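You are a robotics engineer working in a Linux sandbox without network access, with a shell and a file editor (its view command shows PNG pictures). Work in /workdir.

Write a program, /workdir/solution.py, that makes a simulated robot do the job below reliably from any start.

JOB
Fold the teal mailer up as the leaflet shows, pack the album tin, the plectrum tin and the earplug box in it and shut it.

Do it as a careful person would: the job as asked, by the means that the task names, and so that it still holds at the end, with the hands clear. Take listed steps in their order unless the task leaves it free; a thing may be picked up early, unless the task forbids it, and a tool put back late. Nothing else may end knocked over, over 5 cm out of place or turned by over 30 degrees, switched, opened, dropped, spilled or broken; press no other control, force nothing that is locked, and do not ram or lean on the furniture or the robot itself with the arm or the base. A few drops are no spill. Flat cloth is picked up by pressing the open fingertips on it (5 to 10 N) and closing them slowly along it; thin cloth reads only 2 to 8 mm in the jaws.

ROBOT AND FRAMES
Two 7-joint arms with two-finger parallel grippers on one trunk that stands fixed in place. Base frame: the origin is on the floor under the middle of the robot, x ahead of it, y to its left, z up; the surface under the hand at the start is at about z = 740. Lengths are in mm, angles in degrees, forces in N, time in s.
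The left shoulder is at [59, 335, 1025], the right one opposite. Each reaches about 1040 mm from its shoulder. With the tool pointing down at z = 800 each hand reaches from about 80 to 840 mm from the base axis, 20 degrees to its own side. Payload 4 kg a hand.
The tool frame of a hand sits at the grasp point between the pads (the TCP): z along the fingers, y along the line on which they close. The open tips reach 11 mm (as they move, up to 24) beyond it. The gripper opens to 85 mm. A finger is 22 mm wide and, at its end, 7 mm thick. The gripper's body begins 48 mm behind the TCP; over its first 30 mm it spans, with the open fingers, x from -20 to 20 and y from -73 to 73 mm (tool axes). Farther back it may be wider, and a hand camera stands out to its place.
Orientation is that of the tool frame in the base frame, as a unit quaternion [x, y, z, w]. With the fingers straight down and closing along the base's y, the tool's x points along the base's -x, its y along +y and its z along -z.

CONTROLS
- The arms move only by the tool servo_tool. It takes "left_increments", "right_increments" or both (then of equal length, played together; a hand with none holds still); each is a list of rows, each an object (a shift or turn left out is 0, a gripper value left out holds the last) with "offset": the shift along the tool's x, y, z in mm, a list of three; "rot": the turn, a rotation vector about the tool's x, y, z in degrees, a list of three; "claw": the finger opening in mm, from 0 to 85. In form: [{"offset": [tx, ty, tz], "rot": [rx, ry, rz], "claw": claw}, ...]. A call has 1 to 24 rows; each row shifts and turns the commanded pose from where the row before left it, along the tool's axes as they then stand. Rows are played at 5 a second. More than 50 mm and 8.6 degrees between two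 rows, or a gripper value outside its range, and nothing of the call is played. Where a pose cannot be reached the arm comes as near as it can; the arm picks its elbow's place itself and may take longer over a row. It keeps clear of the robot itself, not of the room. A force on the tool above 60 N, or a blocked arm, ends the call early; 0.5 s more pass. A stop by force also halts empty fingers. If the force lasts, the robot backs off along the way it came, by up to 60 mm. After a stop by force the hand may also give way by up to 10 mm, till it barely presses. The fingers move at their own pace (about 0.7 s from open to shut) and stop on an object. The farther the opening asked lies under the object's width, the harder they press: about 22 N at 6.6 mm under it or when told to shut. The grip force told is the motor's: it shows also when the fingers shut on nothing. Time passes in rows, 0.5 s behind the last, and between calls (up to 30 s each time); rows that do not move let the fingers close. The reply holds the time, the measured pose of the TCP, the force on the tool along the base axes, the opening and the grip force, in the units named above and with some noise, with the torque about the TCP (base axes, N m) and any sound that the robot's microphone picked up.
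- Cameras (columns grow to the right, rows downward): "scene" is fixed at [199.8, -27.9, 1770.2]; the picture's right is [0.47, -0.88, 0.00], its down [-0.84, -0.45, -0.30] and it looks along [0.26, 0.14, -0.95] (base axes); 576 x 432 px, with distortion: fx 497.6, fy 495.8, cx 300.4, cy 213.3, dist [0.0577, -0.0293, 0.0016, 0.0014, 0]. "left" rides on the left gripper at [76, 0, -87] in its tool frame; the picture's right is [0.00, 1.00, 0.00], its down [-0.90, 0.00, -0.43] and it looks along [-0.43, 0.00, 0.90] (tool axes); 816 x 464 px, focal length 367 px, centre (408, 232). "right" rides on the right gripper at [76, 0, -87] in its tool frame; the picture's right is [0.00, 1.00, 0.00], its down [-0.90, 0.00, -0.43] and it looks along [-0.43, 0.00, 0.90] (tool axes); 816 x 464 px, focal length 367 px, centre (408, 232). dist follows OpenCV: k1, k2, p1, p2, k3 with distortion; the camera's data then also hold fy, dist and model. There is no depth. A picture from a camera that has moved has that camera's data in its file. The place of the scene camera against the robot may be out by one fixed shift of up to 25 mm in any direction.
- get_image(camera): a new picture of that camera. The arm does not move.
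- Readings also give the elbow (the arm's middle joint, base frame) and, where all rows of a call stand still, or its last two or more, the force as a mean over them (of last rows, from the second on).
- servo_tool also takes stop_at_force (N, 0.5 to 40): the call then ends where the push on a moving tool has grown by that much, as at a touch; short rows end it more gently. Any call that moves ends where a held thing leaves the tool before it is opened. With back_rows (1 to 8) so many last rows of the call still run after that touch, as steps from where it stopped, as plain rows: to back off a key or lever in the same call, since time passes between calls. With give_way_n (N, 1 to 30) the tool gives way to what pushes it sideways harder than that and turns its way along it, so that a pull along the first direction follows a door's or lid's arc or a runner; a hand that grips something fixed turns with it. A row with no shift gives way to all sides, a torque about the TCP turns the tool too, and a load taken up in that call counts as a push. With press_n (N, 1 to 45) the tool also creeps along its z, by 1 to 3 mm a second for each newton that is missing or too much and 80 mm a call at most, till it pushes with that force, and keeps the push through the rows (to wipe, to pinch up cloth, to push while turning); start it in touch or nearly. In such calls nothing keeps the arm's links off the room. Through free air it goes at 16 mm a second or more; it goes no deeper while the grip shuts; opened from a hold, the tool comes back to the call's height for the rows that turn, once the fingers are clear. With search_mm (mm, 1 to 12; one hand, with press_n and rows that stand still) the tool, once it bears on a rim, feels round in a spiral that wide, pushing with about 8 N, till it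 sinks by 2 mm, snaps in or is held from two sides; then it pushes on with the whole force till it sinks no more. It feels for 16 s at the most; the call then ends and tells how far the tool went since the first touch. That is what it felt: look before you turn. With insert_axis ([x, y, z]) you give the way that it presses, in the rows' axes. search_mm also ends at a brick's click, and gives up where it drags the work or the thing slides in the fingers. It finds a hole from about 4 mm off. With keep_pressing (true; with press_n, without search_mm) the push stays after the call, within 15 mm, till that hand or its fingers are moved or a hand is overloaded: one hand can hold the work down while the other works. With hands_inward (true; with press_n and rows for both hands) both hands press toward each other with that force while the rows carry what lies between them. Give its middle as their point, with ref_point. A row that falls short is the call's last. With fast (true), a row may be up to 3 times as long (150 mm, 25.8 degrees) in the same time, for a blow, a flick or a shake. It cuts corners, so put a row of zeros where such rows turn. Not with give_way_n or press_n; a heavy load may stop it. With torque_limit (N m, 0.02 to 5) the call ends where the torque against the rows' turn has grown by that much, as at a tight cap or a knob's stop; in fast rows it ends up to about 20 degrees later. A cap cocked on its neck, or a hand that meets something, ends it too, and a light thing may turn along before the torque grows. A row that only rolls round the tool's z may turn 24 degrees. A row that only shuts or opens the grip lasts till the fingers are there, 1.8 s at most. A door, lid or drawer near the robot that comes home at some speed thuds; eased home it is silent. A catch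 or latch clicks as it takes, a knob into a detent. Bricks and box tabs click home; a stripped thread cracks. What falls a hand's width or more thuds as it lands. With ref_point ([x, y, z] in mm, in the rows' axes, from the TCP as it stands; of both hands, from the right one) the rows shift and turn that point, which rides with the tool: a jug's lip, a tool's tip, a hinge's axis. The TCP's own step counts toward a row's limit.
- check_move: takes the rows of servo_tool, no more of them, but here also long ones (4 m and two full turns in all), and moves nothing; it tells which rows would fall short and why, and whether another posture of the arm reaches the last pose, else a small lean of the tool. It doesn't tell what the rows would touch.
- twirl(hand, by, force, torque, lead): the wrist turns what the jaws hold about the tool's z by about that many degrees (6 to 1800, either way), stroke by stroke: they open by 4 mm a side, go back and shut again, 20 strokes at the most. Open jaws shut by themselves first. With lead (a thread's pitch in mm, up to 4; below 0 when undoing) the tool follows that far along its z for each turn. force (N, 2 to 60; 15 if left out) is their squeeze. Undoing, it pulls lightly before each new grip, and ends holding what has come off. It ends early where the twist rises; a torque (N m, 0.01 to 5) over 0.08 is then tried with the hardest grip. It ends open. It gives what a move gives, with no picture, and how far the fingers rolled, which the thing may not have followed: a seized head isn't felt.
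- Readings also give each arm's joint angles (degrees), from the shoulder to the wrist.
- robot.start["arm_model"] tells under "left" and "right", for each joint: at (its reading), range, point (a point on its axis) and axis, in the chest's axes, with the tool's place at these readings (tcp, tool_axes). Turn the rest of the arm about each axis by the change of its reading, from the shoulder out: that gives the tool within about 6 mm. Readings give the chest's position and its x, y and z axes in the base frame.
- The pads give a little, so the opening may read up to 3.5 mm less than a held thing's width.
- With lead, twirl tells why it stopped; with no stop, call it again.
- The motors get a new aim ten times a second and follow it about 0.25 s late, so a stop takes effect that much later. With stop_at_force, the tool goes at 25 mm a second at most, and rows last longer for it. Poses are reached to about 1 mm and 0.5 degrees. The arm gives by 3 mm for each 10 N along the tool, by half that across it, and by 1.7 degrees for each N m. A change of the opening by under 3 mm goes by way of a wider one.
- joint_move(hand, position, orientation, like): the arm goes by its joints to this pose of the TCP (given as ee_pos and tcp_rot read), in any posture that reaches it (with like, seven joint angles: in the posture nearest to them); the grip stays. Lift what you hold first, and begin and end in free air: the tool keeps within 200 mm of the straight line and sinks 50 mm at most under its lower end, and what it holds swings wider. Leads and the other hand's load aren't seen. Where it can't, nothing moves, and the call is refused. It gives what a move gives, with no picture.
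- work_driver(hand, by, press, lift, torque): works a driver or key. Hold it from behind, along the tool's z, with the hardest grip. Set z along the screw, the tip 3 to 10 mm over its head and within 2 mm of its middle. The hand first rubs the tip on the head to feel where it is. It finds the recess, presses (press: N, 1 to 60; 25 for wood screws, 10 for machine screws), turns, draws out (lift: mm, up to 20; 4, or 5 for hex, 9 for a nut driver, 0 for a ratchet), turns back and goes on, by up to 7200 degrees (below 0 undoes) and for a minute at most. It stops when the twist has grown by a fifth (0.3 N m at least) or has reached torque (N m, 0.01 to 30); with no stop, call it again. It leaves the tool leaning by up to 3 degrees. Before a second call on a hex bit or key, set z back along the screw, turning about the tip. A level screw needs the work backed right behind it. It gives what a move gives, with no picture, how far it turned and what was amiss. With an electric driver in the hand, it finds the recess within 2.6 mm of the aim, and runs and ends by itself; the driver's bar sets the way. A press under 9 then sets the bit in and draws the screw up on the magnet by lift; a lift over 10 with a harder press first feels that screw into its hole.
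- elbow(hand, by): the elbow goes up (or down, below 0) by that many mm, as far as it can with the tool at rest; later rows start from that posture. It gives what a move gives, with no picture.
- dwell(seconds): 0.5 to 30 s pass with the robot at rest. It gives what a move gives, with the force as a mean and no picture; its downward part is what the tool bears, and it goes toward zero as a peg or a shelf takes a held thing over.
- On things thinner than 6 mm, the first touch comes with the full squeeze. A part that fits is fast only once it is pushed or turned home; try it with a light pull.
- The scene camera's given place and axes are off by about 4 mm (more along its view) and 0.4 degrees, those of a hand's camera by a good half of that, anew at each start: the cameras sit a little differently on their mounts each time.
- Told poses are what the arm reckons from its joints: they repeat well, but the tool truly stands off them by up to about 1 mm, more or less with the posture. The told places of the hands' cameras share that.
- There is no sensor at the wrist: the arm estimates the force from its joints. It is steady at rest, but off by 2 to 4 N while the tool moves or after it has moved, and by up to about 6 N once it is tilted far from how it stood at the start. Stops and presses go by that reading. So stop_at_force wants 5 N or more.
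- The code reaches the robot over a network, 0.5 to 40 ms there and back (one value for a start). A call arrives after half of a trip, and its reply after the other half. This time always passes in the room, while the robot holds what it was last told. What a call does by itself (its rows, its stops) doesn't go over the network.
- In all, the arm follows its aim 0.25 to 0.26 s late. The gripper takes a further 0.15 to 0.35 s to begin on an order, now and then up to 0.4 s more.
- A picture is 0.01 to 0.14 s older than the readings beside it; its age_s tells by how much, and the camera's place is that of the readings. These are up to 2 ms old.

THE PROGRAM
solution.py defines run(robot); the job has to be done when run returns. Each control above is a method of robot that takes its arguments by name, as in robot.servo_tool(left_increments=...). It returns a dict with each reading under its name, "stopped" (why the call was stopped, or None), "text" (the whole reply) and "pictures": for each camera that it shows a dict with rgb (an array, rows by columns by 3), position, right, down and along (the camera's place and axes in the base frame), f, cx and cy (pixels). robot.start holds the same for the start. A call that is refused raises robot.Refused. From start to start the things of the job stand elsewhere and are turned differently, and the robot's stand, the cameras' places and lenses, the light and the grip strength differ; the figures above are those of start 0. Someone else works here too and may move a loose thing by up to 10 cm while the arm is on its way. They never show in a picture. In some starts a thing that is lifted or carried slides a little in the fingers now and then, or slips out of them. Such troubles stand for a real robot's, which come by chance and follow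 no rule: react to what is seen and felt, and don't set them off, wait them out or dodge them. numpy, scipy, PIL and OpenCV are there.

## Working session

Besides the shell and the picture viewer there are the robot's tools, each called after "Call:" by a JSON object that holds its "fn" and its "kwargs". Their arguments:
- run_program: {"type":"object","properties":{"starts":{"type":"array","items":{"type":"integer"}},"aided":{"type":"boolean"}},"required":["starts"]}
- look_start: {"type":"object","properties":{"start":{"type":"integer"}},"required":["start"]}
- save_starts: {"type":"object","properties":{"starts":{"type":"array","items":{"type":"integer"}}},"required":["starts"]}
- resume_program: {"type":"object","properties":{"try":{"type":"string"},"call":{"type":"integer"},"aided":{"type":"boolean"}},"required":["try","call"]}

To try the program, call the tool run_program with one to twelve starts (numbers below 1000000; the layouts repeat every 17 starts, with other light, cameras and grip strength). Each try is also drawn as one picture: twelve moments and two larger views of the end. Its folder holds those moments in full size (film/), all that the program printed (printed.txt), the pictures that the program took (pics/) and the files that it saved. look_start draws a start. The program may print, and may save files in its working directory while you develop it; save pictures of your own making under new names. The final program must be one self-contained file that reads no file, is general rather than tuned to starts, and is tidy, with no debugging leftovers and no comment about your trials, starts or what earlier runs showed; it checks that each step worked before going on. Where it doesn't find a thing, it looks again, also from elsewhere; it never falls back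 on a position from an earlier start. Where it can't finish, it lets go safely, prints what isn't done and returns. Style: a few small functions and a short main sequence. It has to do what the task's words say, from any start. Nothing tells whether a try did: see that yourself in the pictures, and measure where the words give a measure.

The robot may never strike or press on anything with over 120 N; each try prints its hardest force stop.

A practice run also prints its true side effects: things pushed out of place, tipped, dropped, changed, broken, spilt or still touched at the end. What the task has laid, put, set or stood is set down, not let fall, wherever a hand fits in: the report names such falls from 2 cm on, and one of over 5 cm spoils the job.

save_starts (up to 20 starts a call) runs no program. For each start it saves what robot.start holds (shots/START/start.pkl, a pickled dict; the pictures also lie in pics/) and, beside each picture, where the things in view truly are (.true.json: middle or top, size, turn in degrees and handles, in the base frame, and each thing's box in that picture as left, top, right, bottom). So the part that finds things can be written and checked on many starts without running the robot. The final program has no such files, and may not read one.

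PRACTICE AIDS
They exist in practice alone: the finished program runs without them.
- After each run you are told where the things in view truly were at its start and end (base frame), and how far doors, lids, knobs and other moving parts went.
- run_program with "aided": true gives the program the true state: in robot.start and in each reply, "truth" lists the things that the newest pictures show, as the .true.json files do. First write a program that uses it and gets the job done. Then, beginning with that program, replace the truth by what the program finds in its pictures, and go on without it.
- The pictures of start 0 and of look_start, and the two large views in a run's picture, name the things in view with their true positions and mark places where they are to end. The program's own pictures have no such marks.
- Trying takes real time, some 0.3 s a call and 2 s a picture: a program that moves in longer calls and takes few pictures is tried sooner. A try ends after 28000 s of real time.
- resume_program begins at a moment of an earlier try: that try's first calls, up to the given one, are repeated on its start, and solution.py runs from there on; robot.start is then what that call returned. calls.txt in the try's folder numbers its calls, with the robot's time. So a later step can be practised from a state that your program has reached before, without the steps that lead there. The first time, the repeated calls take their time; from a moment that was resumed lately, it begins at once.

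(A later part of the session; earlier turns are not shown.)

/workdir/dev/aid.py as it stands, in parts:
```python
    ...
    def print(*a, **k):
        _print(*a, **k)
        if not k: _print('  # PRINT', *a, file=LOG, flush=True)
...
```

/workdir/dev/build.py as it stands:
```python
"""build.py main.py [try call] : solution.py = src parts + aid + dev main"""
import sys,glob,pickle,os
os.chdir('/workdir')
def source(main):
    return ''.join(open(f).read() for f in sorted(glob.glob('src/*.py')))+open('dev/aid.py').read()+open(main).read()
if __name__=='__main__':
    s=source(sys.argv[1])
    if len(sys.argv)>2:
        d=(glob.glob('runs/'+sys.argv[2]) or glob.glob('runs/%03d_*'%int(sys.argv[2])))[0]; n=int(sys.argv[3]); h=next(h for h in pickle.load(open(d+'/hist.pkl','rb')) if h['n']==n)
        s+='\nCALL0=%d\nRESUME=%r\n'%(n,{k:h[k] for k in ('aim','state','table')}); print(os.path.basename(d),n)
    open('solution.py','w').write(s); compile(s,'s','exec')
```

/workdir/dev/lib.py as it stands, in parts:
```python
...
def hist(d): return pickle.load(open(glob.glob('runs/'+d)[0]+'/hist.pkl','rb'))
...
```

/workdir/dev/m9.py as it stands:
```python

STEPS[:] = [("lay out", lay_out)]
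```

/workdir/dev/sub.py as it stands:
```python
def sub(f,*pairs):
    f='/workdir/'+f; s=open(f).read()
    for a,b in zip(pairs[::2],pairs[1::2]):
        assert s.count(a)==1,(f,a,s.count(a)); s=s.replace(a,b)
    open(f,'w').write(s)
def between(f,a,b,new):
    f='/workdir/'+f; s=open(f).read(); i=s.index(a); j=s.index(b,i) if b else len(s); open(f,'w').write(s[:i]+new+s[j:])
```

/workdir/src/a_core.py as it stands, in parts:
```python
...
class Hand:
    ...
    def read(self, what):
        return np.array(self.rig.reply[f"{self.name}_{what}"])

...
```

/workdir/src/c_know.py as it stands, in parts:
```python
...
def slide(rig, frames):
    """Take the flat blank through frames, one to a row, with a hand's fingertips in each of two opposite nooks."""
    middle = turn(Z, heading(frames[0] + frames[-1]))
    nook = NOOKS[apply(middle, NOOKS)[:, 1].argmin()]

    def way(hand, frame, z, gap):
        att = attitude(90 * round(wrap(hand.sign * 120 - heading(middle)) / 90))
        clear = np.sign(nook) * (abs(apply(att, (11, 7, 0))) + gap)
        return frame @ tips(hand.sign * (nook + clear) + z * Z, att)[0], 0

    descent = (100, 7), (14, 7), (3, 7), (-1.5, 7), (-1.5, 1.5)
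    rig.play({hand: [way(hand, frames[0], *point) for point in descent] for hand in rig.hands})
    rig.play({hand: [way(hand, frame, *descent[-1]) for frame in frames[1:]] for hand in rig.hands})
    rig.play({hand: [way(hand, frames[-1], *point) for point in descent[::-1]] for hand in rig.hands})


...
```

Call:
{"fn": "run_program", "kwargs": {"starts": [1025,1008], "aided": true}}

```text
start 1025: the program ran to its end; ended at 153 s after 70 calls; force stops 0; side effects: none; picture: runs/066_start1025/film.png
truly, at the start (base frame, mm): teal mailer middle [606.0, 45.0, 741.0], turned 84.0 degrees; album tin middle [472.0, 372.0, 748.0], turned -73.0 degrees; teal mailer inside top [602.0, 45.0, 743.0], turned 84.0 degrees; plectrum tin middle [631.0, 377.0, 748.0], turned 129.0 degrees; earplug box middle [405.0, -175.0, 748.0], turned -42.0 degrees; teal mailer left lid wing middle [421.0, -36.0, 741.0], turned to 0.0 degrees (shut 90.0, open 0.0); teal mailer left back ear middle [509.0, -50.0, 741.0], turned to 0.0 degrees (shut 90.0, open 0.0); teal mailer lid middle [430.0, 62.0, 741.0], turned to -0.0 degrees (shut 90.0, open 0.0); teal mailer back wall middle [517.0, 53.0, 741.0], turned to -0.0 degrees (shut 90.0, open 0.0); teal mailer left outer wall middle [595.0, -74.0, 741.0], turned to -0.0 degrees (shut 90.0, open 0.0); teal mailer left wall top middle [591.0, -112.0, 741.0], turned to 0.0 degrees (shut 90.0, open 0.0); teal mailer left inner wall middle [587.0, -151.0, 741.0], turned to 0.0 degrees (shut 90.0, open 0.0); teal mailer tuck flap middle [346.0, 70.0, 741.0], turned to -0.0 degrees (shut 90.0, open 0.0); teal mailer right lid wing middle [440.0, 160.0, 741.0], turned to 0.0 degrees (shut 90.0, open 0.0); teal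 mailer right back ear middle [529.0, 157.0, 741.0], turned to 0.0 degrees (shut 90.0, open 0.0); teal mailer left front ear middle [684.0, -67.0, 741.0], turned to -0.0 degrees (shut 90.0, open 0.0)
truly, at the end (base frame, mm): teal mailer middle [397.0, -40.0, 742.0], turned -88.0 degrees; album tin middle [475.0, 429.0, 748.0], turned -165.0 degrees; teal mailer inside top [401.0, -39.0, 743.0], turned -88.0 degrees; plectrum tin middle [631.0, 377.0, 748.0], turned 129.0 degrees; earplug box middle [694.0, -253.0, 748.0], turned 0.0 degrees; teal mailer left inner wall middle [390.0, 156.0, 742.0], turned to 0.0 degrees (shut 90.0, open 0.0); teal mailer right inner wall middle [404.0, -236.0, 742.0], turned to 0.0 degrees (shut 90.0, open 0.0); teal mailer left wall top middle [391.0, 118.0, 742.0], turned to 0.0 degrees (shut 90.0, open 0.0); teal mailer right wall top middle [403.0, -197.0, 742.0], turned to 0.0 degrees (shut 90.0, open 0.0); key switch middle [487.0, -395.0, 754.0], turned -90.0 degrees; teal mailer left outer wall middle [393.0, 79.0, 742.0], turned to -0.0 degrees (shut 90.0, open 0.0); key switch middle [487.0, -425.0, 754.0], turned -90.0 degrees; teal mailer right outer wall middle [401.0, -159.0, 742.0], turned to 0.0 degrees (shut 90.0, open 0.0); teal mailer right front ear middle [313.0, -147.0, 742.0], turned to 0.0 degrees (shut 90.0, open 0.0); teal mailer left front ear middle [305.0, 61.0, 742.0], turned to 0.0 degrees (shut 90.0, open 0.0); key switch middle [487.0, -455.0, 754.0], turned -90.0 degrees
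truly, parts that move: teal mailer left lid wing turns from 90 (shut) to 0 (open) degrees: 0 at the start, 0 to 0 on the way, 0 at the end; teal mailer left back ear turns from 90 (shut) to 0 (open) degrees: 0 at the start, 0 to 0 on the way, 0 at the end; teal mailer lid turns from 90 (shut) to 0 (open) degrees: -0 at the start, -0 to -0 on the way, 0 at the end; teal mailer back wall turns from 90 (shut) to 0 (open) degrees: -0 at the start, -0 to -0 on the way, -0 at the end; teal mailer left outer wall turns from 90 (shut) to 0 (open) degrees: -0 at the start, -0 to -0 on the way, -0 at the end; teal mailer left wall top turns from 90 (shut) to 0 (open) degrees: 0 at the start, 0 to 0.1 on the way, 0 at the end; teal mailer left inner wall turns from 90 (shut) to 0 (open) degrees: 0 at the start, 0 to 0 on the way, 0 at the end; teal mailer tuck flap turns from 90 (shut) to 0 (open) degrees: -0 at the start, -0 to -0 on the way, -0 at the end
Could not lay out: the album tin was not set down.
The mailer is folded, packed and shut.

start 1008: the program ran to its end; ended at 146 s after 59 calls; force stops 0; side effects: none; picture: runs/066_start1008/film.png
truly, at the start (base frame, mm): teal mailer middle [606.0, 44.0, 741.0], turned 84.0 degrees; album tin middle [472.0, 372.0, 748.0], turned -73.0 degrees; teal mailer inside top [602.0, 45.0, 743.0], turned 84.0 degrees; plectrum tin middle [631.0, 377.0, 748.0], turned 129.0 degrees; earplug box middle [405.0, -175.0, 748.0], turned -42.0 degrees; teal mailer left back ear middle [509.0, -51.0, 741.0], turned to 0.0 degrees (shut 90.0, open 0.0); teal mailer left wall top middle [591.0, -113.0, 741.0], turned to 0.0 degrees (shut 90.0, open 0.0); teal mailer left outer wall middle [595.0, -74.0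, 741.0], turned to -0.0 degrees (shut 90.0, open 0.0); teal mailer left inner wall middle [587.0, -151.0, 741.0], turned to 0.0 degrees (shut 90.0, open 0.0); teal mailer left lid wing middle [421.0, -36.0, 741.0], turned to 0.0 degrees (shut 90.0, open 0.0); teal mailer right inner wall middle [625.0, 240.0, 741.0], turned to 0.0 degrees (shut 90.0, open 0.0); teal mailer left front ear middle [684.0, -68.0, 741.0], turned to -0.0 degrees (shut 90.0, open 0.0); teal mailer back wall middle [517.0, 53.0, 741.0], turned to -0.0 degrees (shut 90.0, open 0.0); teal mailer right wall top middle [622.0, 202.0, 741.0], turned to 0.0 degrees (shut 90.0, open 0.0); teal mailer right back ear middle [529.0, 156.0, 741.0], turned to 0.0 degrees (shut 90.0, open 0.0); teal mailer lid middle [430.0, 62.0, 741.0], turned to -0.0 degrees (shut 90.0, open 0.0)
truly, at the end (base frame, mm): teal mailer middle [396.0, -40.0, 741.0], turned -88.0 degrees; album tin middle [475.0, 437.0, 748.0], turned 179.0 degrees; teal mailer inside top [400.0, -40.0, 743.0], turned -88.0 degrees; plectrum tin middle [631.0, 377.0, 748.0], turned 129.0 degrees; earplug box middle [695.0, -253.0, 748.0], turned 0.0 degrees; teal mailer left inner wall middle [390.0, 156.0, 742.0], turned to 0.0 degrees (shut 90.0, open 0.0); teal mailer right inner wall middle [401.0, -236.0, 742.0], turned to 0.1 degrees (shut 90.0, open 0.0); teal mailer left wall top middle [391.0, 118.0, 742.0], turned to 0.0 degrees (shut 90.0, open 0.0); teal mailer right wall top middle [400.0, -198.0, 742.0], turned to -0.0 degrees (shut 90.0, open 0.0); key switch middle [487.0, -395.0, 754.0], turned -90.0 degrees; teal mailer left outer wall middle [392.0, 79.0, 742.0], turned to 0.0 degrees (shut 90.0, open 0.0); teal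 mailer right outer wall middle [399.0, -159.0, 742.0], turned to 0.0 degrees (shut 90.0, open 0.0); key switch middle [487.0, -425.0, 754.0], turned -90.0 degrees; teal mailer right front ear middle [310.0, -146.0, 742.0], turned to 0.0 degrees (shut 90.0, open 0.0); teal mailer left front ear middle [305.0, 62.0, 742.0], turned to 0.2 degrees (shut 90.0, open 0.0); key switch middle [487.0, -455.0, 754.0], turned -90.0 degrees
truly, parts that move: teal mailer left back ear turns from 90 (shut) to 0 (open) degrees: 0 at the start, 0 to 0 on the way, 0 at the end; teal mailer left wall top turns from 90 (shut) to 0 (open) degrees: 0 at the start, 0 to 0 on the way, 0 at the end; teal mailer left outer wall turns from 90 (shut) to 0 (open) degrees: -0 at the start, -0 to -0 on the way, 0 at the end; teal mailer left inner wall turns from 90 (shut) to 0 (open) degrees: 0 at the start, 0 to 0 on the way, 0 at the end; teal mailer left lid wing turns from 90 (shut) to 0 (open) degrees: 0 at the start, 0 to 0 on the way, 0 at the end; teal mailer right inner wall turns from 90 (shut) to 0 (open) degrees: 0 at the start, 0 to 0.1 on the way, 0.1 at the end; teal mailer left front ear turns from 90 (shut) to 0 (open) degrees: -0 at the start, -0 to 0.2 on the way, 0.2 at the end; teal mailer back wall turns from 90 (shut) to 0 (open) degrees: -0 at the start, -0 to -0 on the way, 0 at the end
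The mailer is folded, packed and shut.
```

```bash
cd /workdir && python3 dev/slides.py 066; grep -h "slide" runs/066_start1025/log.txt | cut -c1-200
```

```text
5
[[ 1.1 -0.5 -0.2 -0.7 -0.1 -1.2  1.7]
 [ 1.3 -0.5 -0.2 -0.7 -0.1 -1.2  1.8]
 [ 1.9  0.   0.   0.   0.  -0.5  2. ]
 [ 9.2 -0.   0.3  1.7 -0.   4.   3.4]
 [13.4 -0.   0.3  2.7 -0.   4.4  3.8]]
066_start1008 -86 13.9 -0.0 -0.2 2.8 -0.1 -1.2 2.0
066_start1008 -50 2.1 -0.0 -0.0 0.1 -0.0 -0.5 2.9
066_start1008 -54 1.6 -0.0 -0.1 -0.0 -0.0 -1.2 1.7
066_start1025 -86 1.1 -0.5 0.3 -0.7 -0.0 3.3 1.9
066_start1025 -89 1.9 -0.5 0.3 -0.6 -0.1 4.4 3.8
56 111s slide L [142.5 63.3 -0.5] e [0.9 1.2 1.0] w 0.0 F [1.1 1.2 3.3] R [-139.5 -68.3 0.3] e [-1.6 -1.2 1.8] w 0.0 F [-2.2 -2.4 1.9]
57 116s slide L [141.3 71.3 -0.6] e [0.3 1.5 0.9] w 0.0 F [3.0 -2.5 3.7] R [-136.0 -66.2 0.3] e [-0.3 -0.5 1.8] w 0.0 F [1.7 -2.9 3.2] BOX [462.5 29.6 58.0 0.0]
58 121s slide L [143.1 61.9 -0.8] e [-0.5 0.6 0.7] w 0.0 F [1.3 1.3 4.3] R [-136.6 -66.5 0.2] e [-0.4 -0.0 1.7] w 0.0 F [1.9 -2.5 2.7] BOX [476.5 5.7 4.1 0.0]
59 122s slide L [143.8 61.6 -0.7] e [-1.1 1.1 0.8] w 0.0 F [-0.4 2.3 3.6] R [-136.3 -66.4 -0.0] e [-0.5 -0.6 1.5] w 0.0 F [0.9 -3.9 4.1] BOX [473.6 3.6 -0.5 0.0]
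60 124s slide L [150.0 67.0 100.6] e [-0.6 0.9 0.6] w 0.0 F [-0.1 -0.4 -0.7] R [-141.6 -70.9 100.5] e [-0.3 -0.0 0.5] w 0.0 F [0.9 0.1 -1.8]
64 137s slide L [-138.0 67.8 -0.5] e [-1.1 0.8 1.0] w 0.0 F [-2.4 1.4 4.4] R [142.9 -65.5 0.3] e [1.2 -1.5 1.8] w 0.0 F [2.4 -1.7 3.8]
65 142s slide L [-136.2 66.6 -0.7] e [-0.9 -0.4 0.8] w 0.0 F [-2.0 -0.3 4.9] R [141.0 -72.8 0.3] e [1.4 -0.6 1.8] w 0.0 F [2.7 1.8 2.2] BOX [467.8 -20.5 -53.4 0.0]
66 147s slide L [-135.9 66.9 -0.6] e [-1.5 -0.2 0.9] w 0.0 F [-4.6 -0.2 4.0] R [140.8 -73.3 -0.1] e [1.2 -0.0 1.4] w 0.0 F [1.4 1.9 2.0] BOX [397.0 -39.3 -87.8 0.0]
67 149s slide L [-141.2 71.8 100.4] e [-0.9 -0.8 0.4] w 0.0 F [0.6 0.7 -0.2] R [145.4 -79.0 100.1] e [1.0 -0.2 0.1] w 0.0 F [0.6 0.8 -1.6]
```

```bash
cd /workdir && grep -h "slide" runs/066_start1008/log.txt | head -5| cut -c1-200; python3 - <<'E'
exec(open('/workdir/dev/lib.py').read())
for d in('066_start1008','066_start1025'):
  for h in [h for h in hist(d) if h['where'][0]=='slide'][:5]:
    r=h['reply']; print(h['n'],r['left_ee_pos'],r['left_joint angles'],r['left_elbow'])
E
```

```text
39 88s slide L [140.8 63.6 -0.0] e [-0.2 0.9 1.5] w 0.0 F [-0.5 0.3 -1.2] R [-138.6 -68.0 -0.2] e [-0.5 -0.5 1.3] w 0.0 F [-3.7 -0.8 2.0]
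40 93s slide L [140.6 70.0 -0.0] e [-0.6 1.0 1.5] w 0.0 F [1.3 -2.0 -0.5] R [-135.8 -66.2 -0.0] e [-0.5 -0.0 1.5] w 0.0 F [-0.7 -2.9 3.2] BOX [461.9 29.3 58.2 0.0]
41 99s slide L [158.3 0.6 3.0] e [-0.4 0.6 4.5] w 0.0 F [-0.5 1.3 2.3] R [-143.3 -67.3 -0.1] e [-1.3 -0.2 1.4] w 0.0 F [-1.7 -5.4 2.8] BOX [463.0 33.1 16.1 0.0]
42 100s slide L [158.2 -3.5 2.8] e [-0.5 0.7 4.3] w 0.0 F [-0.9 0.6 4.0] R [-143.4 -67.2 -0.1] e [-0.7 -0.5 1.4] w 0.0 F [-0.5 -5.6 3.8] BOX [462.9 33.6 12.1 0.0]
43 102s slide L [161.0 -0.7 100.2] e [-1.5 -0.1 0.2] w 0.0 F [1.0 -0.4 -1.5] R [-152.3 -70.6 100.9] e [0.1 -0.4 0.9] w 0.0 F [-3.8 -1.9 1.0] BOX [465.6 34.1 12.3 0.0]
39 [556.6, 190.7, 763.9] [6.3, 48.7, -15.3, 91.1, 17.1, 42.6, 66.4] [374.0, 300.9, 1304.0]
40 [476.5, 185.6, 763.9] [5.3, 43.5, -20.6, 106.7, 25.7, 34.5, 78.6] [347.1, 309.2, 1331.9]
41 [614.8, 77.5, 766.9] [8.6, 62.2, -35.7, 67.2, 36.4, 61.2, 129.6] [426.8, 281.0, 1224.1]
42 [618.3, 63.3, 766.7] [9.7, 63.5, -36.9, 64.6, 37.1, 62.8, 134.3] [431.1, 274.0, 1216.0]
43 [623.1, 67.7, 864.1] [9.0, 57.1, -39.6, 59.0, 33.7, 73.9, 137.9] [408.1, 282.0, 1257.0]
56 [557.0, 192.5, 763.4] [6.8, 48.6, -14.3, 91.2, 16.3, 42.4, 67.2] [373.0, 298.0, 1303.9]
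57 [476.7, 187.1, 763.3] [5.7, 43.3, -19.7, 107.0, 24.9, 33.8, 79.6] [346.0, 307.1, 1332.2]
58 [614.9, 77.7, 763.1] [8.6, 62.4, -35.2, 67.3, 35.6, 60.6, 130.4] [428.0, 281.0, 1223.1]
59 [618.0, 63.9, 763.2] [10.0, 63.6, -36.0, 64.5, 36.5, 62.5, 134.5] [431.0, 271.0, 1214.9]
60 [624.1, 69.1, 864.5] [9.2, 56.9, -38.6, 59.0, 32.9, 73.8, 138.2] [406.8, 279.9, 1257.9]
```

```bash
cd /workdir && python3 - <<'E'
exec(open('dev/sub.py').read())
sub('src/c_know.py','(3, 7), (-1.5, 7), (-1.5, 1.5)','(3, 7), (-1, 7), (-1, 1.5), (-3, 1.5)')
E
python3 dev/build.py dev/m9.py
```

```text
(no output)
```

Call:
{"fn": "run_program", "kwargs": {"starts": [1008,1059], "aided": true}}

```text
start 1008: the program ran to its end; ended at 190 s after 81 calls; force stops 0; side effects: none; picture: runs/067_start1008/film.png
truly, at the start (base frame, mm): teal mailer middle [606.0, 44.0, 741.0], turned 84.0 degrees; album tin middle [472.0, 372.0, 748.0], turned -73.0 degrees; teal mailer inside top [602.0, 45.0, 743.0], turned 84.0 degrees; plectrum tin middle [631.0, 377.0, 748.0], turned 129.0 degrees; earplug box middle [405.0, -175.0, 748.0], turned -42.0 degrees; teal mailer left back ear middle [509.0, -51.0, 741.0], turned to 0.0 degrees (shut 90.0, open 0.0); teal mailer left wall top middle [591.0, -113.0, 741.0], turned to 0.0 degrees (shut 90.0, open 0.0); teal mailer left outer wall middle [595.0, -74.0, 741.0], turned to -0.0 degrees (shut 90.0, open 0.0); teal mailer left inner wall middle [587.0, -151.0, 741.0], turned to 0.0 degrees (shut 90.0, open 0.0); teal mailer left lid wing middle [421.0, -36.0, 741.0], turned to 0.0 degrees (shut 90.0, open 0.0); teal mailer right inner wall middle [625.0, 240.0, 741.0], turned to 0.0 degrees (shut 90.0, open 0.0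); teal mailer left front ear middle [684.0, -68.0, 741.0], turned to -0.0 degrees (shut 90.0, open 0.0); teal mailer back wall middle [517.0, 53.0, 741.0], turned to -0.0 degrees (shut 90.0, open 0.0); teal mailer right wall top middle [622.0, 202.0, 741.0], turned to 0.0 degrees (shut 90.0, open 0.0); teal mailer right back ear middle [529.0, 156.0, 741.0], turned to 0.0 degrees (shut 90.0, open 0.0); teal mailer lid middle [430.0, 62.0, 741.0], turned to -0.0 degrees (shut 90.0, open 0.0)
truly, at the end (base frame, mm): teal mailer middle [398.0, -40.0, 742.0], turned -87.0 degrees; album tin middle [475.0, 437.0, 748.0], turned 179.0 degrees; teal mailer inside top [402.0, -40.0, 743.0], turned -87.0 degrees; plectrum tin middle [631.0, 377.0, 748.0], turned 129.0 degrees; earplug box middle [695.0, -253.0, 748.0], turned 0.0 degrees; teal mailer left inner wall middle [389.0, 156.0, 742.0], turned to 0.0 degrees (shut 90.0, open 0.0); teal mailer right inner wall middle [407.0, -236.0, 742.0], turned to 0.0 degrees (shut 90.0, open 0.0); teal mailer left wall top middle [391.0, 118.0, 742.0], turned to 0.1 degrees (shut 90.0, open 0.0); teal mailer right wall top middle [405.0, -198.0, 742.0], turned to 0.0 degrees (shut 90.0, open 0.0); key switch middle [487.0, -395.0, 754.0], turned -90.0 degrees; teal mailer left outer wall middle [393.0, 79.0, 741.0], turned to -0.0 degrees (shut 90.0, open 0.0); key switch middle [487.0, -425.0, 754.0], turned -90.0 degrees; teal mailer right front ear middle [315.0, -148.0, 742.0], turned to 0.0 degrees (shut 90.0, open 0.0); teal mailer right outer wall middle [404.0, -159.0, 742.0], turned to 0.0 degrees (shut 90.0, open 0.0); teal mailer left front ear middle [306.0, 60.0, 742.0], turned to 0.0 degrees (shut 90.0, open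 0.0); key switch middle [487.0, -455.0, 754.0], turned -90.0 degrees
truly, parts that move: teal mailer left back ear turns from 90 (shut) to 0 (open) degrees: 0 at the start, 0 to 0 on the way, 0 at the end; teal mailer left wall top turns from 90 (shut) to 0 (open) degrees: 0 at the start, 0 to 0.1 on the way, 0.1 at the end; teal mailer left outer wall turns from 90 (shut) to 0 (open) degrees: -0 at the start, -0 to -0 on the way, -0 at the end; teal mailer left inner wall turns from 90 (shut) to 0 (open) degrees: 0 at the start, 0 to 0 on the way, 0 at the end; teal mailer left lid wing turns from 90 (shut) to 0 (open) degrees: 0 at the start, 0 to 0 on the way, 0 at the end; teal mailer right inner wall turns from 90 (shut) to 0 (open) degrees: 0 at the start, 0 to 0 on the way, 0 at the end; teal mailer left front ear turns from 90 (shut) to 0 (open) degrees: -0 at the start, -0 to 0.3 on the way, 0 at the end; teal mailer back wall turns from 90 (shut) to 0 (open) degrees: -0 at the start, -0 to -0 on the way, -0 at the end
Could not lay out: the earplug box was not set down.
The mailer is folded, packed and shut.

start 1059: the program ran to its end; ended at 170 s after 70 calls; force stops 0; side effects: none; picture: runs/067_start1059/film.png
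truly, at the start (base frame, mm): teal mailer middle [606.0, 44.0, 741.0], turned 84.0 degrees; album tin middle [472.0, 372.0, 748.0], turned -73.0 degrees; teal mailer inside top [602.0, 45.0, 743.0], turned 84.0 degrees; plectrum tin middle [631.0, 377.0, 748.0], turned 129.0 degrees; earplug box middle [405.0, -175.0, 748.0], turned -42.0 degrees; teal mailer left lid wing middle [421.0, -36.0, 741.0], turned to 0.0 degrees (shut 90.0, open 0.0); teal mailer left back ear middle [509.0, -51.0, 741.0], turned to 0.0 degrees (shut 90.0, open 0.0); teal mailer right inner wall middle [625.0, 240.0, 741.0], turned to 0.0 degrees (shut 90.0, open 0.0); teal mailer right lid wing middle [440.0, 159.0, 741.0], turned to 0.0 degrees (shut 90.0, open 0.0); teal mailer right back ear middle [529.0, 156.0, 741.0], turned to 0.0 degrees (shut 90.0, open 0.0); teal mailer left wall top middle [591.0, -113.0, 741.0], turned to 0.0 degrees (shut 90.0, open 0.0); teal mailer left outer wall middle [595.0, -74.0, 741.0], turned to -0.0 degrees (shut 90.0, open 0.0); teal mailer right wall top middle [622.0, 202.0, 741.0], turned to 0.0 degrees (shut 90.0, open 0.0); teal mailer left inner wall middle [587.0, -151.0, 741.0], turned to 0.0 degrees (shut 90.0, open 0.0); teal mailer lid middle [430.0, 62.0, 741.0], turned to -0.0 degrees (shut 90.0, open 0.0); teal mailer back wall middle [517.0, 53.0, 741.0], turned to -0.0 degrees (shut 90.0, open 0.0)
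truly, at the end (base frame, mm): teal mailer middle [398.0, -40.0, 742.0], turned -88.0 degrees; album tin middle [473.0, 439.0, 748.0], turned 172.0 degrees; teal mailer inside top [402.0, -39.0, 743.0], turned -88.0 degrees; plectrum tin middle [631.0, 377.0, 748.0], turned 129.0 degrees; earplug box middle [691.0, -258.0, 748.0], turned 0.0 degrees; teal mailer left inner wall middle [391.0, 156.0, 742.0], turned to 0.0 degrees (shut 90.0, open 0.0); teal mailer right inner wall middle [405.0, -235.0, 742.0], turned to 0.0 degrees (shut 90.0, open 0.0); teal mailer left wall top middle [392.0, 118.0, 742.0], turned to 0.0 degrees (shut 90.0, open 0.0); teal mailer right wall top middle [404.0, -197.0, 742.0], turned to 0.0 degrees (shut 90.0, open 0.0); key switch middle [487.0, -395.0, 754.0], turned -90.0 degrees; teal mailer left outer wall middle [394.0, 79.0, 742.0], turned to 0.0 degrees (shut 90.0, open 0.0); key switch middle [487.0, -425.0, 754.0], turned -90.0 degrees; teal mailer right outer wall middle [402.0, -158.0, 742.0], turned to 0.0 degrees (shut 90.0, open 0.0); teal mailer left front ear middle [306.0, 61.0, 742.0], turned to 0.0 degrees (shut 90.0, open 0.0); teal mailer right front ear middle [314.0, -147.0, 742.0], turned to 0.2 degrees (shut 90.0, open 0.0); key switch middle [487.0, -455.0, 754.0], turned -90.0 degrees
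truly, parts that move: teal mailer left lid wing turns from 90 (shut) to 0 (open) degrees: 0 at the start, 0 to 0 on the way, 0 at the end; teal mailer left back ear turns from 90 (shut) to 0 (open) degrees: 0 at the start, 0 to 0 on the way, 0 at the end; teal mailer right inner wall turns from 90 (shut) to 0 (open) degrees: 0 at the start, 0 to 0 on the way, 0 at the end; teal mailer right lid wing turns from 90 (shut) to 0 (open) degrees: 0 at the start, 0 to 0 on the way, 0 at the end; teal mailer right back ear turns from 90 (shut) to 0 (open) degrees: 0 at the start, 0 to 0 on the way, 0 at the end; teal mailer left wall top turns from 90 (shut) to 0 (open) degrees: 0 at the start, 0 to 0 on the way, 0 at the end; teal mailer left outer wall turns from 90 (shut) to 0 (open) degrees: -0 at the start, -0 to -0 on the way, 0 at the end; teal mailer right wall top turns from 90 (shut) to 0 (open) degrees: 0 at the start, 0 to 0 on the way, 0 at the end
Could not lay out: the album tin was not set down.
The mailer is folded, packed and shut.
```

```bash
cd /workdir && python3 dev/slides.py 067; grep -h "slide" runs/067_start1008/log.txt | cut -c1-200
```

```text
4
[[ 1.3 -0.1 -0.3  0.  -0.2  4.7  2.5]
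 [ 1.4 -0.1 -0.3  0.  -0.1  4.7  2.5]
 [ 1.8  0.  -0.2 -0.   0.1  5.4  3. ]
 [ 2.5  0.2 -0.   0.2  0.4  8.1  4.2]
 [ 2.7  0.2 -0.   0.3  0.5  8.8  4.6]]
067_start1008 -86 1.6 -0.0 -0.0 -0.0 -0.2 4.7 2.5
067_start1008 -90 2.7 -0.1 -0.0 -0.0 -0.0 4.8 4.6
067_start1059 -86 1.3 0.2 -0.3 0.3 0.2 6.1 3.4
067_start1059 -89 2.0 0.1 -0.3 -0.0 0.5 8.9 2.6
67 147s slide L [142.1 63.3 -0.0] e [0.9 0.6 3.0] w 0.0 F [2.7 4.5 4.7] R [-139.0 -67.5 -0.0] e [-1.2 0.1 3.0] w 0.0 F [-4.8 -0.2 2.5]
68 152s slide L [140.5 71.0 0.1] e [1.1 -2.7 3.1] w 0.0 F [1.4 -3.6 2.9] R [-136.4 -66.4 -0.0] e [-0.6 -2.2 3.0] w 0.0 F [-1.6 -5.2 5.1] BOX [465.5 28.5 57.6 0.0]
69 158s slide L [146.0 61.3 -0.1] e [0.5 1.4 2.9] w 0.0 F [0.4 3.7 3.2] R [-136.4 -66.2 -0.0] e [0.2 -3.6 3.0] w 0.0 F [2.3 -5.7 8.2] BOX [476.0 4.2 5.2 0.0]
70 159s slide L [145.4 61.8 -0.0] e [-0.3 1.1 3.0] w 0.0 F [-1.4 2.3 4.5] R [-136.1 -66.5 -0.2] e [-0.2 -3.2 2.8] w 0.0 F [2.2 -7.4 7.6] BOX [473.3 2.0 0.0 0.0]
71 161s slide L [150.6 66.2 99.5] e [-0.9 0.1 -0.5] w 0.0 F [-0.9 -1.7 -3.3] R [-143.6 -70.4 100.1] e [-2.4 -1.7 0.1] w 0.0 F [-1.6 -1.4 -0.8]
75 174s slide L [-139.7 66.6 -0.1] e [-1.8 0.1 2.9] w 0.0 F [-2.5 3.1 4.8] R [141.1 -65.4 -0.0] e [-0.4 -2.0 3.0] w 0.0 F [-2.1 -6.8 4.6]
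76 179s slide L [-136.4 66.6 -0.1] e [-1.7 -2.8 2.9] w 0.0 F [-1.9 -2.2 6.5] R [141.0 -71.7 0.2] e [1.8 -0.4 3.2] w 0.0 F [2.6 0.1 3.3] BOX [467.1 -21.8 -52.5 0.0]
77 184s slide L [-135.8 66.4 -0.0] e [-2.3 -0.5 3.0] w 0.0 F [-6.6 -0.6 8.2] R [141.1 -75.1 -0.0] e [2.4 1.8 3.0] w 0.0 F [3.7 3.6 10.3] BOX [399.0 -39.1 -87.1 0.0]
78 186s slide L [-139.8 71.6 100.1] e [-0.1 -1.2 0.1] w 0.0 F [-0.7 1.0 -0.3] R [145.7 -83.3 99.3] e [2.3 -2.0 -0.7] w 0.0 F [3.9 1.0 -0.7]
```

```bash
cd /workdir && python3 - <<'E'
exec(open('dev/sub.py').read())
sub('src/c_know.py','(-1, 1.5), (-3, 1.5)','(-1, 1.5), (-1, 1.5), (-2.7, 1.5)')
E
cat src/*.py > solution.py; python3 -m pyflakes solution.py 2>&1 | head; python3 -c "import ast;ast.parse(open('solution.py').read())"; wc -l solution.py; grep -n "log(\|truth\|open(\|pickle" solution.py; awk 'length>140' solution.py | wc -l; mkdir -p old/src068 && cp src/* old/src068/ 2>/dev/null; cp solution.py old/final068.py; grep -n "def route" -A16 solution.py
```

```text
python3.13: No module named pyflakes
1267 solution.py
299:        self.tone = np.log((rgb + 15) / (np.median(rgb[1::3, 1::3][self.gain < 0], axis=0) + 15))
0
658:def route(start, goal, table):
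659-    """Frames, a short step apart, that take the flat blank from start to goal with the fingertips on the table and in reach."""
660-    frames, sweep = [start], wrap(heading(goal) - heading(start))
661-    for part in np.linspace(0, 1, 500):
662-        x, y = start[:2, 3] + part * (goal[:2, 3] - start[:2, 3])
663-        spin = turn(Z, heading(start) + part * sweep)
664-        nook, low = apply(spin, NOOKS)[:, 0].max(), (HULL.points @ spin[:2, :2].T).min(0)
665-        best = max(table.front + 32 + nook, 180 - low[0], goal[0, 3]), max(y, table.right + 10 - low[1])
666-        ease = min(1, abs(sweep) * min(part, 1 - part) / 25)
667-        frame = on_table(x + ease * (best[0] - x), y + ease * (best[1] - y), heading(spin))
668-        if np.linalg.norm(apply(frame - frames[-1], NOOKS), axis=1).max() > 7:
669-            frames.append(frame)
670-    return frames + [goal]
671-
672-
673-def make_room(table, frames):
674-    """Move aside the things that lie on the blank's way, near the places of work or almost out of reach."""
```

Call:
{"fn": "run_program", "kwargs": {"starts": [320,321,322,323,324,325,326,327,328,329,330,331]}}

```text
start 320: the program ran to its end; ended at 693 s after 289 calls; force stops 0; side effects: none; picture: runs/068_start320/film.png
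truly, at the start (base frame, mm): teal mailer middle [419.0, 101.0, 741.0], turned -69.0 degrees; album tin middle [312.0, 439.0, 748.0], turned -102.0 degrees; teal mailer inside top [422.0, 103.0, 743.0], turned -69.0 degrees; plectrum tin middle [548.0, 483.0, 748.0], turned -34.0 degrees; earplug box middle [374.0, -169.0, 748.0], turned -41.0 degrees; teal mailer right front ear middle [374.0, -27.0, 741.0], turned to -0.0 degrees (shut 90.0, open 0.0); teal mailer left inner wall middle [348.0, 284.0, 741.0], turned to 0.0 degrees (shut 90.0, open 0.0); teal mailer front wall middle [335.0, 69.0, 741.0], turned to 0.0 degrees (shut 90.0, open 0.0); teal mailer right outer wall middle [461.0, -10.0, 741.0], turned to -0.0 degrees (shut 90.0, open 0.0); teal mailer left wall top middle [362.0, 249.0, 741.0], turned to 0.0 degrees (shut 90.0, open 0.0); teal mailer left back ear middle [464.0, 230.0, 741.0], turned to 0.0 degrees (shut 90.0, open 0.0); teal mailer right wall top middle [475.0, -46.0, 741.0], turned to 0.0 degrees (shut 90.0, open 0.0); teal mailer left lid wing middle [549.0, 257.0, 741.0], turned to 0.0 degrees (shut 90.0, open 0.0); teal mailer left outer wall middle [376.0, 212.0, 741.0], turned to -0.0 degrees (shut 90.0, open 0.0); teal mailer right inner wall middle [489.0, -82.0, 741.0], turned to 0.0 degrees (shut 90.0, open 0.0); teal mailer right back ear middle [538.0, 36.0, 741.0], turned to 0.0 degrees (shut 90.0, open 0.0)
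truly, at the end (base frame, mm): teal mailer middle [487.0, 99.0, 741.0], turned -91.0 degrees; album tin middle [492.0, 98.0, 751.0], turned 179.0 degrees; earplug box middle [489.0, 97.0, 783.0], turned -2.0 degrees; teal mailer right wall top middle [485.0, 19.0, 813.0], turned to 87.1 degrees (shut 90.0, open 0.0); teal mailer right outer wall middle [485.0, 15.0, 777.0], turned to 89.6 degrees (shut 90.0, open 0.0); teal mailer left wall top middle [488.0, 179.0, 812.0], turned to 92.8 degrees (shut 90.0, open 0.0); teal mailer right inner wall middle [485.0, 22.0, 778.0], turned to 92.3 degrees (shut 90.0, open 0.0); teal mailer right front ear middle [455.0, 19.0, 776.0], turned to 89.5 degrees (shut 90.0, open 0.0); teal mailer right lid wing middle [487.0, 28.0, 784.0], turned to 93.0 degrees (shut 90.0, open 0.0); teal mailer left lid wing middle [490.0, 169.0, 784.0], turned to 93.0 degrees (shut 90.0, open 0.0); teal mailer left outer wall middle [488.0, 182.0, 777.0], turned to 89.6 degrees (shut 90.0, open 0.0); teal mailer left inner wall middle [488.0, 175.0, 777.0], turned to 86.7 degrees (shut 90.0, open 0.0); teal mailer lid middle [487.0, 99.0, 810.0], turned to 91.3 degrees (shut 90.0, open 0.0); key switch middle [487.0, -395.0, 754.0], turned -90.0 degrees; key switch middle [437.0, -395.0, 754.0], turned -90.0 degrees; teal mailer back wall middle [540.0, 98.0, 777.0], turned to 91.0 degrees (shut 90.0, open 0.0)
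truly, parts that move: teal mailer right front ear turns from 90 (shut) to 0 (open) degrees: -0 at the start, -27.9 to 147.5 on the way, 89.5 at the end; teal mailer left inner wall turns from 90 (shut) to 0 (open) degrees: 0 at the start, 0 to 109.6 on the way, 86.7 at the end; teal mailer front wall turns from 90 (shut) to 0 (open) degrees: 0 at the start, 0 to 148.8 on the way, 89.2 at the end; teal mailer right outer wall turns from 90 (shut) to 0 (open) degrees: -0 at the start, -0 to 90.3 on the way, 89.6 at the end; teal mailer left wall top turns from 90 (shut) to 0 (open) degrees: 0 at the start, -0.9 to 99.1 on the way, 92.8 at the end; teal mailer left back ear turns from 90 (shut) to 0 (open) degrees: 0 at the start, -27.8 to 154.8 on the way, 89.5 at the end; teal mailer right wall top turns from 90 (shut) to 0 (open) degrees: 0 at the start, 0 to 99.1 on the way, 87.1 at the end; teal mailer left lid wing turns from 90 (shut) to 0 (open) degrees: 0 at the start, 0 to 161.2 on the way, 93 at the end
The mailer is folded, packed and shut.

start 321: the program ran to its end; ended at 696 s after 298 calls; force stops 0; side effects: none; picture: runs/068_start321/film.png
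truly, at the start (base frame, mm): teal mailer middle [357.0, 23.0, 741.0], turned -118.0 degrees; album tin middle [610.0, 171.0, 748.0], turned -84.0 degrees; teal mailer inside top [361.0, 21.0, 743.0], turned -118.0 degrees; plectrum tin middle [311.0, 308.0, 748.0], turned 51.0 degrees; earplug box middle [395.0, -360.0, 748.0], turned 48.0 degrees; teal mailer right lid wing middle [467.0, -147.0, 741.0], turned to 0.0 degrees (shut 90.0, open 0.0); teal mailer tuck flap middle [588.0, -100.0, 741.0], turned to -0.0 degrees (shut 90.0, open 0.0); teal mailer lid middle [514.0, -60.0, 741.0], turned to -0.0 degrees (shut 90.0, open 0.0); teal mailer right back ear middle [386.0, -110.0, 741.0], turned to 0.0 degrees (shut 90.0, open 0.0); teal mailer left inner wall middle [450.0, 196.0, 741.0], turned to 0.0 degrees (shut 90.0, open 0.0); teal mailer left wall top middle [432.0, 162.0, 741.0], turned to 0.0 degrees (shut 90.0, open 0.0); teal mailer back wall middle [437.0, -19.0, 741.0], turned to -0.0 degrees (shut 90.0, open 0.0); teal mailer left outer wall middle [413.0, 128.0, 741.0], turned to -0.0 degrees (shut 90.0, open 0.0); teal mailer left front ear middle [329.0, 156.0, 741.0], turned to -0.0 degrees (shut 90.0, open 0.0); teal mailer right outer wall middle [301.0, -82.0, 741.0], turned to -0.0 degrees (shut 90.0, open 0.0); teal mailer right wall top middle [283.0, -116.0, 741.0], turned to 0.0 degrees (shut 90.0, open 0.0)
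truly, at the end (base frame, mm): teal mailer middle [480.0, 5.0, 741.0], turned -88.0 degrees; album tin middle [484.0, 3.0, 751.0], turned -179.0 degrees; earplug box middle [483.0, 5.0, 783.0], turned -178.0 degrees; teal mailer right wall top middle [482.0, -76.0, 812.0], turned to 93.2 degrees (shut 90.0, open 0.0); teal mailer right outer wall middle [482.0, -79.0, 777.0], turned to 89.6 degrees (shut 90.0, open 0.0); teal mailer right front ear middle [451.0, -76.0, 776.0], turned to 89.5 degrees (shut 90.0, open 0.0); teal mailer right inner wall middle [482.0, -72.0, 777.0], turned to 86.2 degrees (shut 90.0, open 0.0); teal mailer right lid wing middle [484.0, -66.0, 784.0], turned to 93.8 degrees (shut 90.0, open 0.0); teal mailer left wall top middle [478.0, 85.0, 812.0], turned to 92.7 degrees (shut 90.0, open 0.0); teal mailer left lid wing middle [480.0, 76.0, 784.0], turned to 92.0 degrees (shut 90.0, open 0.0); teal mailer left outer wall middle [478.0, 88.0, 777.0], turned to 89.6 degrees (shut 90.0, open 0.0); teal mailer left inner wall middle [478.0, 81.0, 777.0], turned to 86.7 degrees (shut 90.0, open 0.0); teal mailer lid middle [480.0, 5.0, 810.0], turned to 91.4 degrees (shut 90.0, open 0.0); teal mailer tuck flap middle [428.0, 3.0, 776.0], turned to 88.2 degrees (shut 90.0, open 0.0); teal mailer front wall middle [425.0, 3.0, 777.0], turned to 89.2 degrees (shut 90.0, open 0.0); teal mailer back wall middle [533.0, 6.0, 777.0], turned to 91.1 degrees (shut 90.0, open 0.0)
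truly, parts that move: teal mailer right lid wing turns from 90 (shut) to 0 (open) degrees: 0 at the start, -1.9 to 162 on the way, 93.8 at the end; teal mailer tuck flap turns from 90 (shut) to 0 (open) degrees: -0 at the start, -0 to 115.5 on the way, 88.2 at the end; teal mailer lid turns from 90 (shut) to 0 (open) degrees: -0 at the start, -55.8 to 91.5 on the way, 91.4 at the end; teal mailer right back ear turns from 90 (shut) to 0 (open) degrees: 0 at the start, -36.8 to 152.9 on the way, 89.5 at the end; teal mailer left inner wall turns from 90 (shut) to 0 (open) degrees: 0 at the start, 0 to 108.3 on the way, 86.7 at the end; teal mailer left wall top turns from 90 (shut) to 0 (open) degrees: 0 at the start, -1 to 99.2 on the way, 92.7 at the end; teal mailer back wall turns from 90 (shut) to 0 (open) degrees: -0 at the start, -0 to 91.1 on the way, 91.1 at the end; teal mailer left outer wall turns from 90 (shut) to 0 (open) degrees: -0 at the start, -1 to 90.3 on the way, 89.6 at the end
The mailer is folded, packed and shut.

start 322: the program ran to its end; ended at 694 s after 299 calls; force stops 0; side effects: none; picture: runs/068_start322/film.png
truly, at the start (base frame, mm): teal mailer middle [573.0, -48.0, 741.0], turned -132.0 degrees; album tin middle [450.0, 226.0, 748.0], turned -22.0 degrees; teal mailer inside top [576.0, -51.0, 743.0], turned -132.0 degrees; plectrum tin middle [824.0, 260.0, 748.0], turned -117.0 degrees; earplug box middle [601.0, -357.0, 748.0], turned 41.0 degrees; teal mailer right wall top middle [467.0, -165.0, 741.0], turned to 0.0 degrees (shut 90.0, open 0.0); teal mailer right inner wall middle [441.0, -193.0, 741.0], turned to 0.0 degrees (shut 90.0, open 0.0); teal mailer right back ear middle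 [568.0, -184.0, 741.0], turned to 0.0 degrees (shut 90.0, open 0.0); teal mailer right outer wall middle [493.0, -136.0, 741.0], turned to -0.0 degrees (shut 90.0, open 0.0); teal mailer right lid wing middle [638.0, -240.0, 741.0], turned to 0.0 degrees (shut 90.0, open 0.0); teal mailer right front ear middle [438.0, -65.0, 741.0], turned to -0.0 degrees (shut 90.0, open 0.0); teal mailer back wall middle [639.0, -109.0, 741.0], turned to -0.0 degrees (shut 90.0, open 0.0); teal mailer lid middle [704.0, -168.0, 741.0], turned to -0.0 degrees (shut 90.0, open 0.0); teal mailer front wall middle [507.0, 12.0, 741.0], turned to 0.0 degrees (shut 90.0, open 0.0); teal mailer left front ear middle [578.0, 88.0, 741.0], turned to -0.0 degrees (shut 90.0, open 0.0); teal mailer tuck flap middle [766.0, -224.0, 741.0], turned to -0.0 degrees (shut 90.0, open 0.0)
truly, at the end (base frame, mm): teal mailer middle [531.0, -2.0, 741.0], turned -88.0 degrees; album tin middle [536.0, -3.0, 751.0], turned 2.0 degrees; plectrum tin middle [538.0, -4.0, 767.0], turned -178.0 degrees; earplug box middle [533.0, -4.0, 783.0], turned -178.0 degrees; teal mailer right wall top middle [534.0, -82.0, 813.0], turned to 90.2 degrees (shut 90.0, open 0.0); teal mailer right outer wall middle [534.0, -86.0, 777.0], turned to 89.6 degrees (shut 90.0, open 0.0); teal mailer right front ear middle [505.0, -83.0, 775.0], turned to 89.5 degrees (shut 90.0, open 0.0); teal mailer right inner wall middle [534.0, -78.0, 778.0], turned to 89.2 degrees (shut 90.0, open 0.0); teal mailer left wall top middle [529.0, 78.0, 812.0], turned to 92.4 degrees (shut 90.0, open 0.0); teal mailer right lid wing middle [537.0, -73.0, 784.0], turned to 92.3 degrees (shut 90.0, open 0.0); teal mailer left lid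 wing middle [533.0, 69.0, 784.0], turned to 93.0 degrees (shut 90.0, open 0.0); teal mailer left outer wall middle [529.0, 81.0, 777.0], turned to 89.6 degrees (shut 90.0, open 0.0); teal mailer left inner wall middle [529.0, 74.0, 777.0], turned to 87.1 degrees (shut 90.0, open 0.0); teal mailer lid middle [534.0, -2.0, 810.0], turned to 92.9 degrees (shut 90.0, open 0.0); teal mailer back wall middle [586.0, 0.0, 777.0], turned to 89.5 degrees (shut 90.0, open 0.0); teal mailer tuck flap middle [481.0, -4.0, 776.0], turned to 86.6 degrees (shut 90.0, open 0.0)
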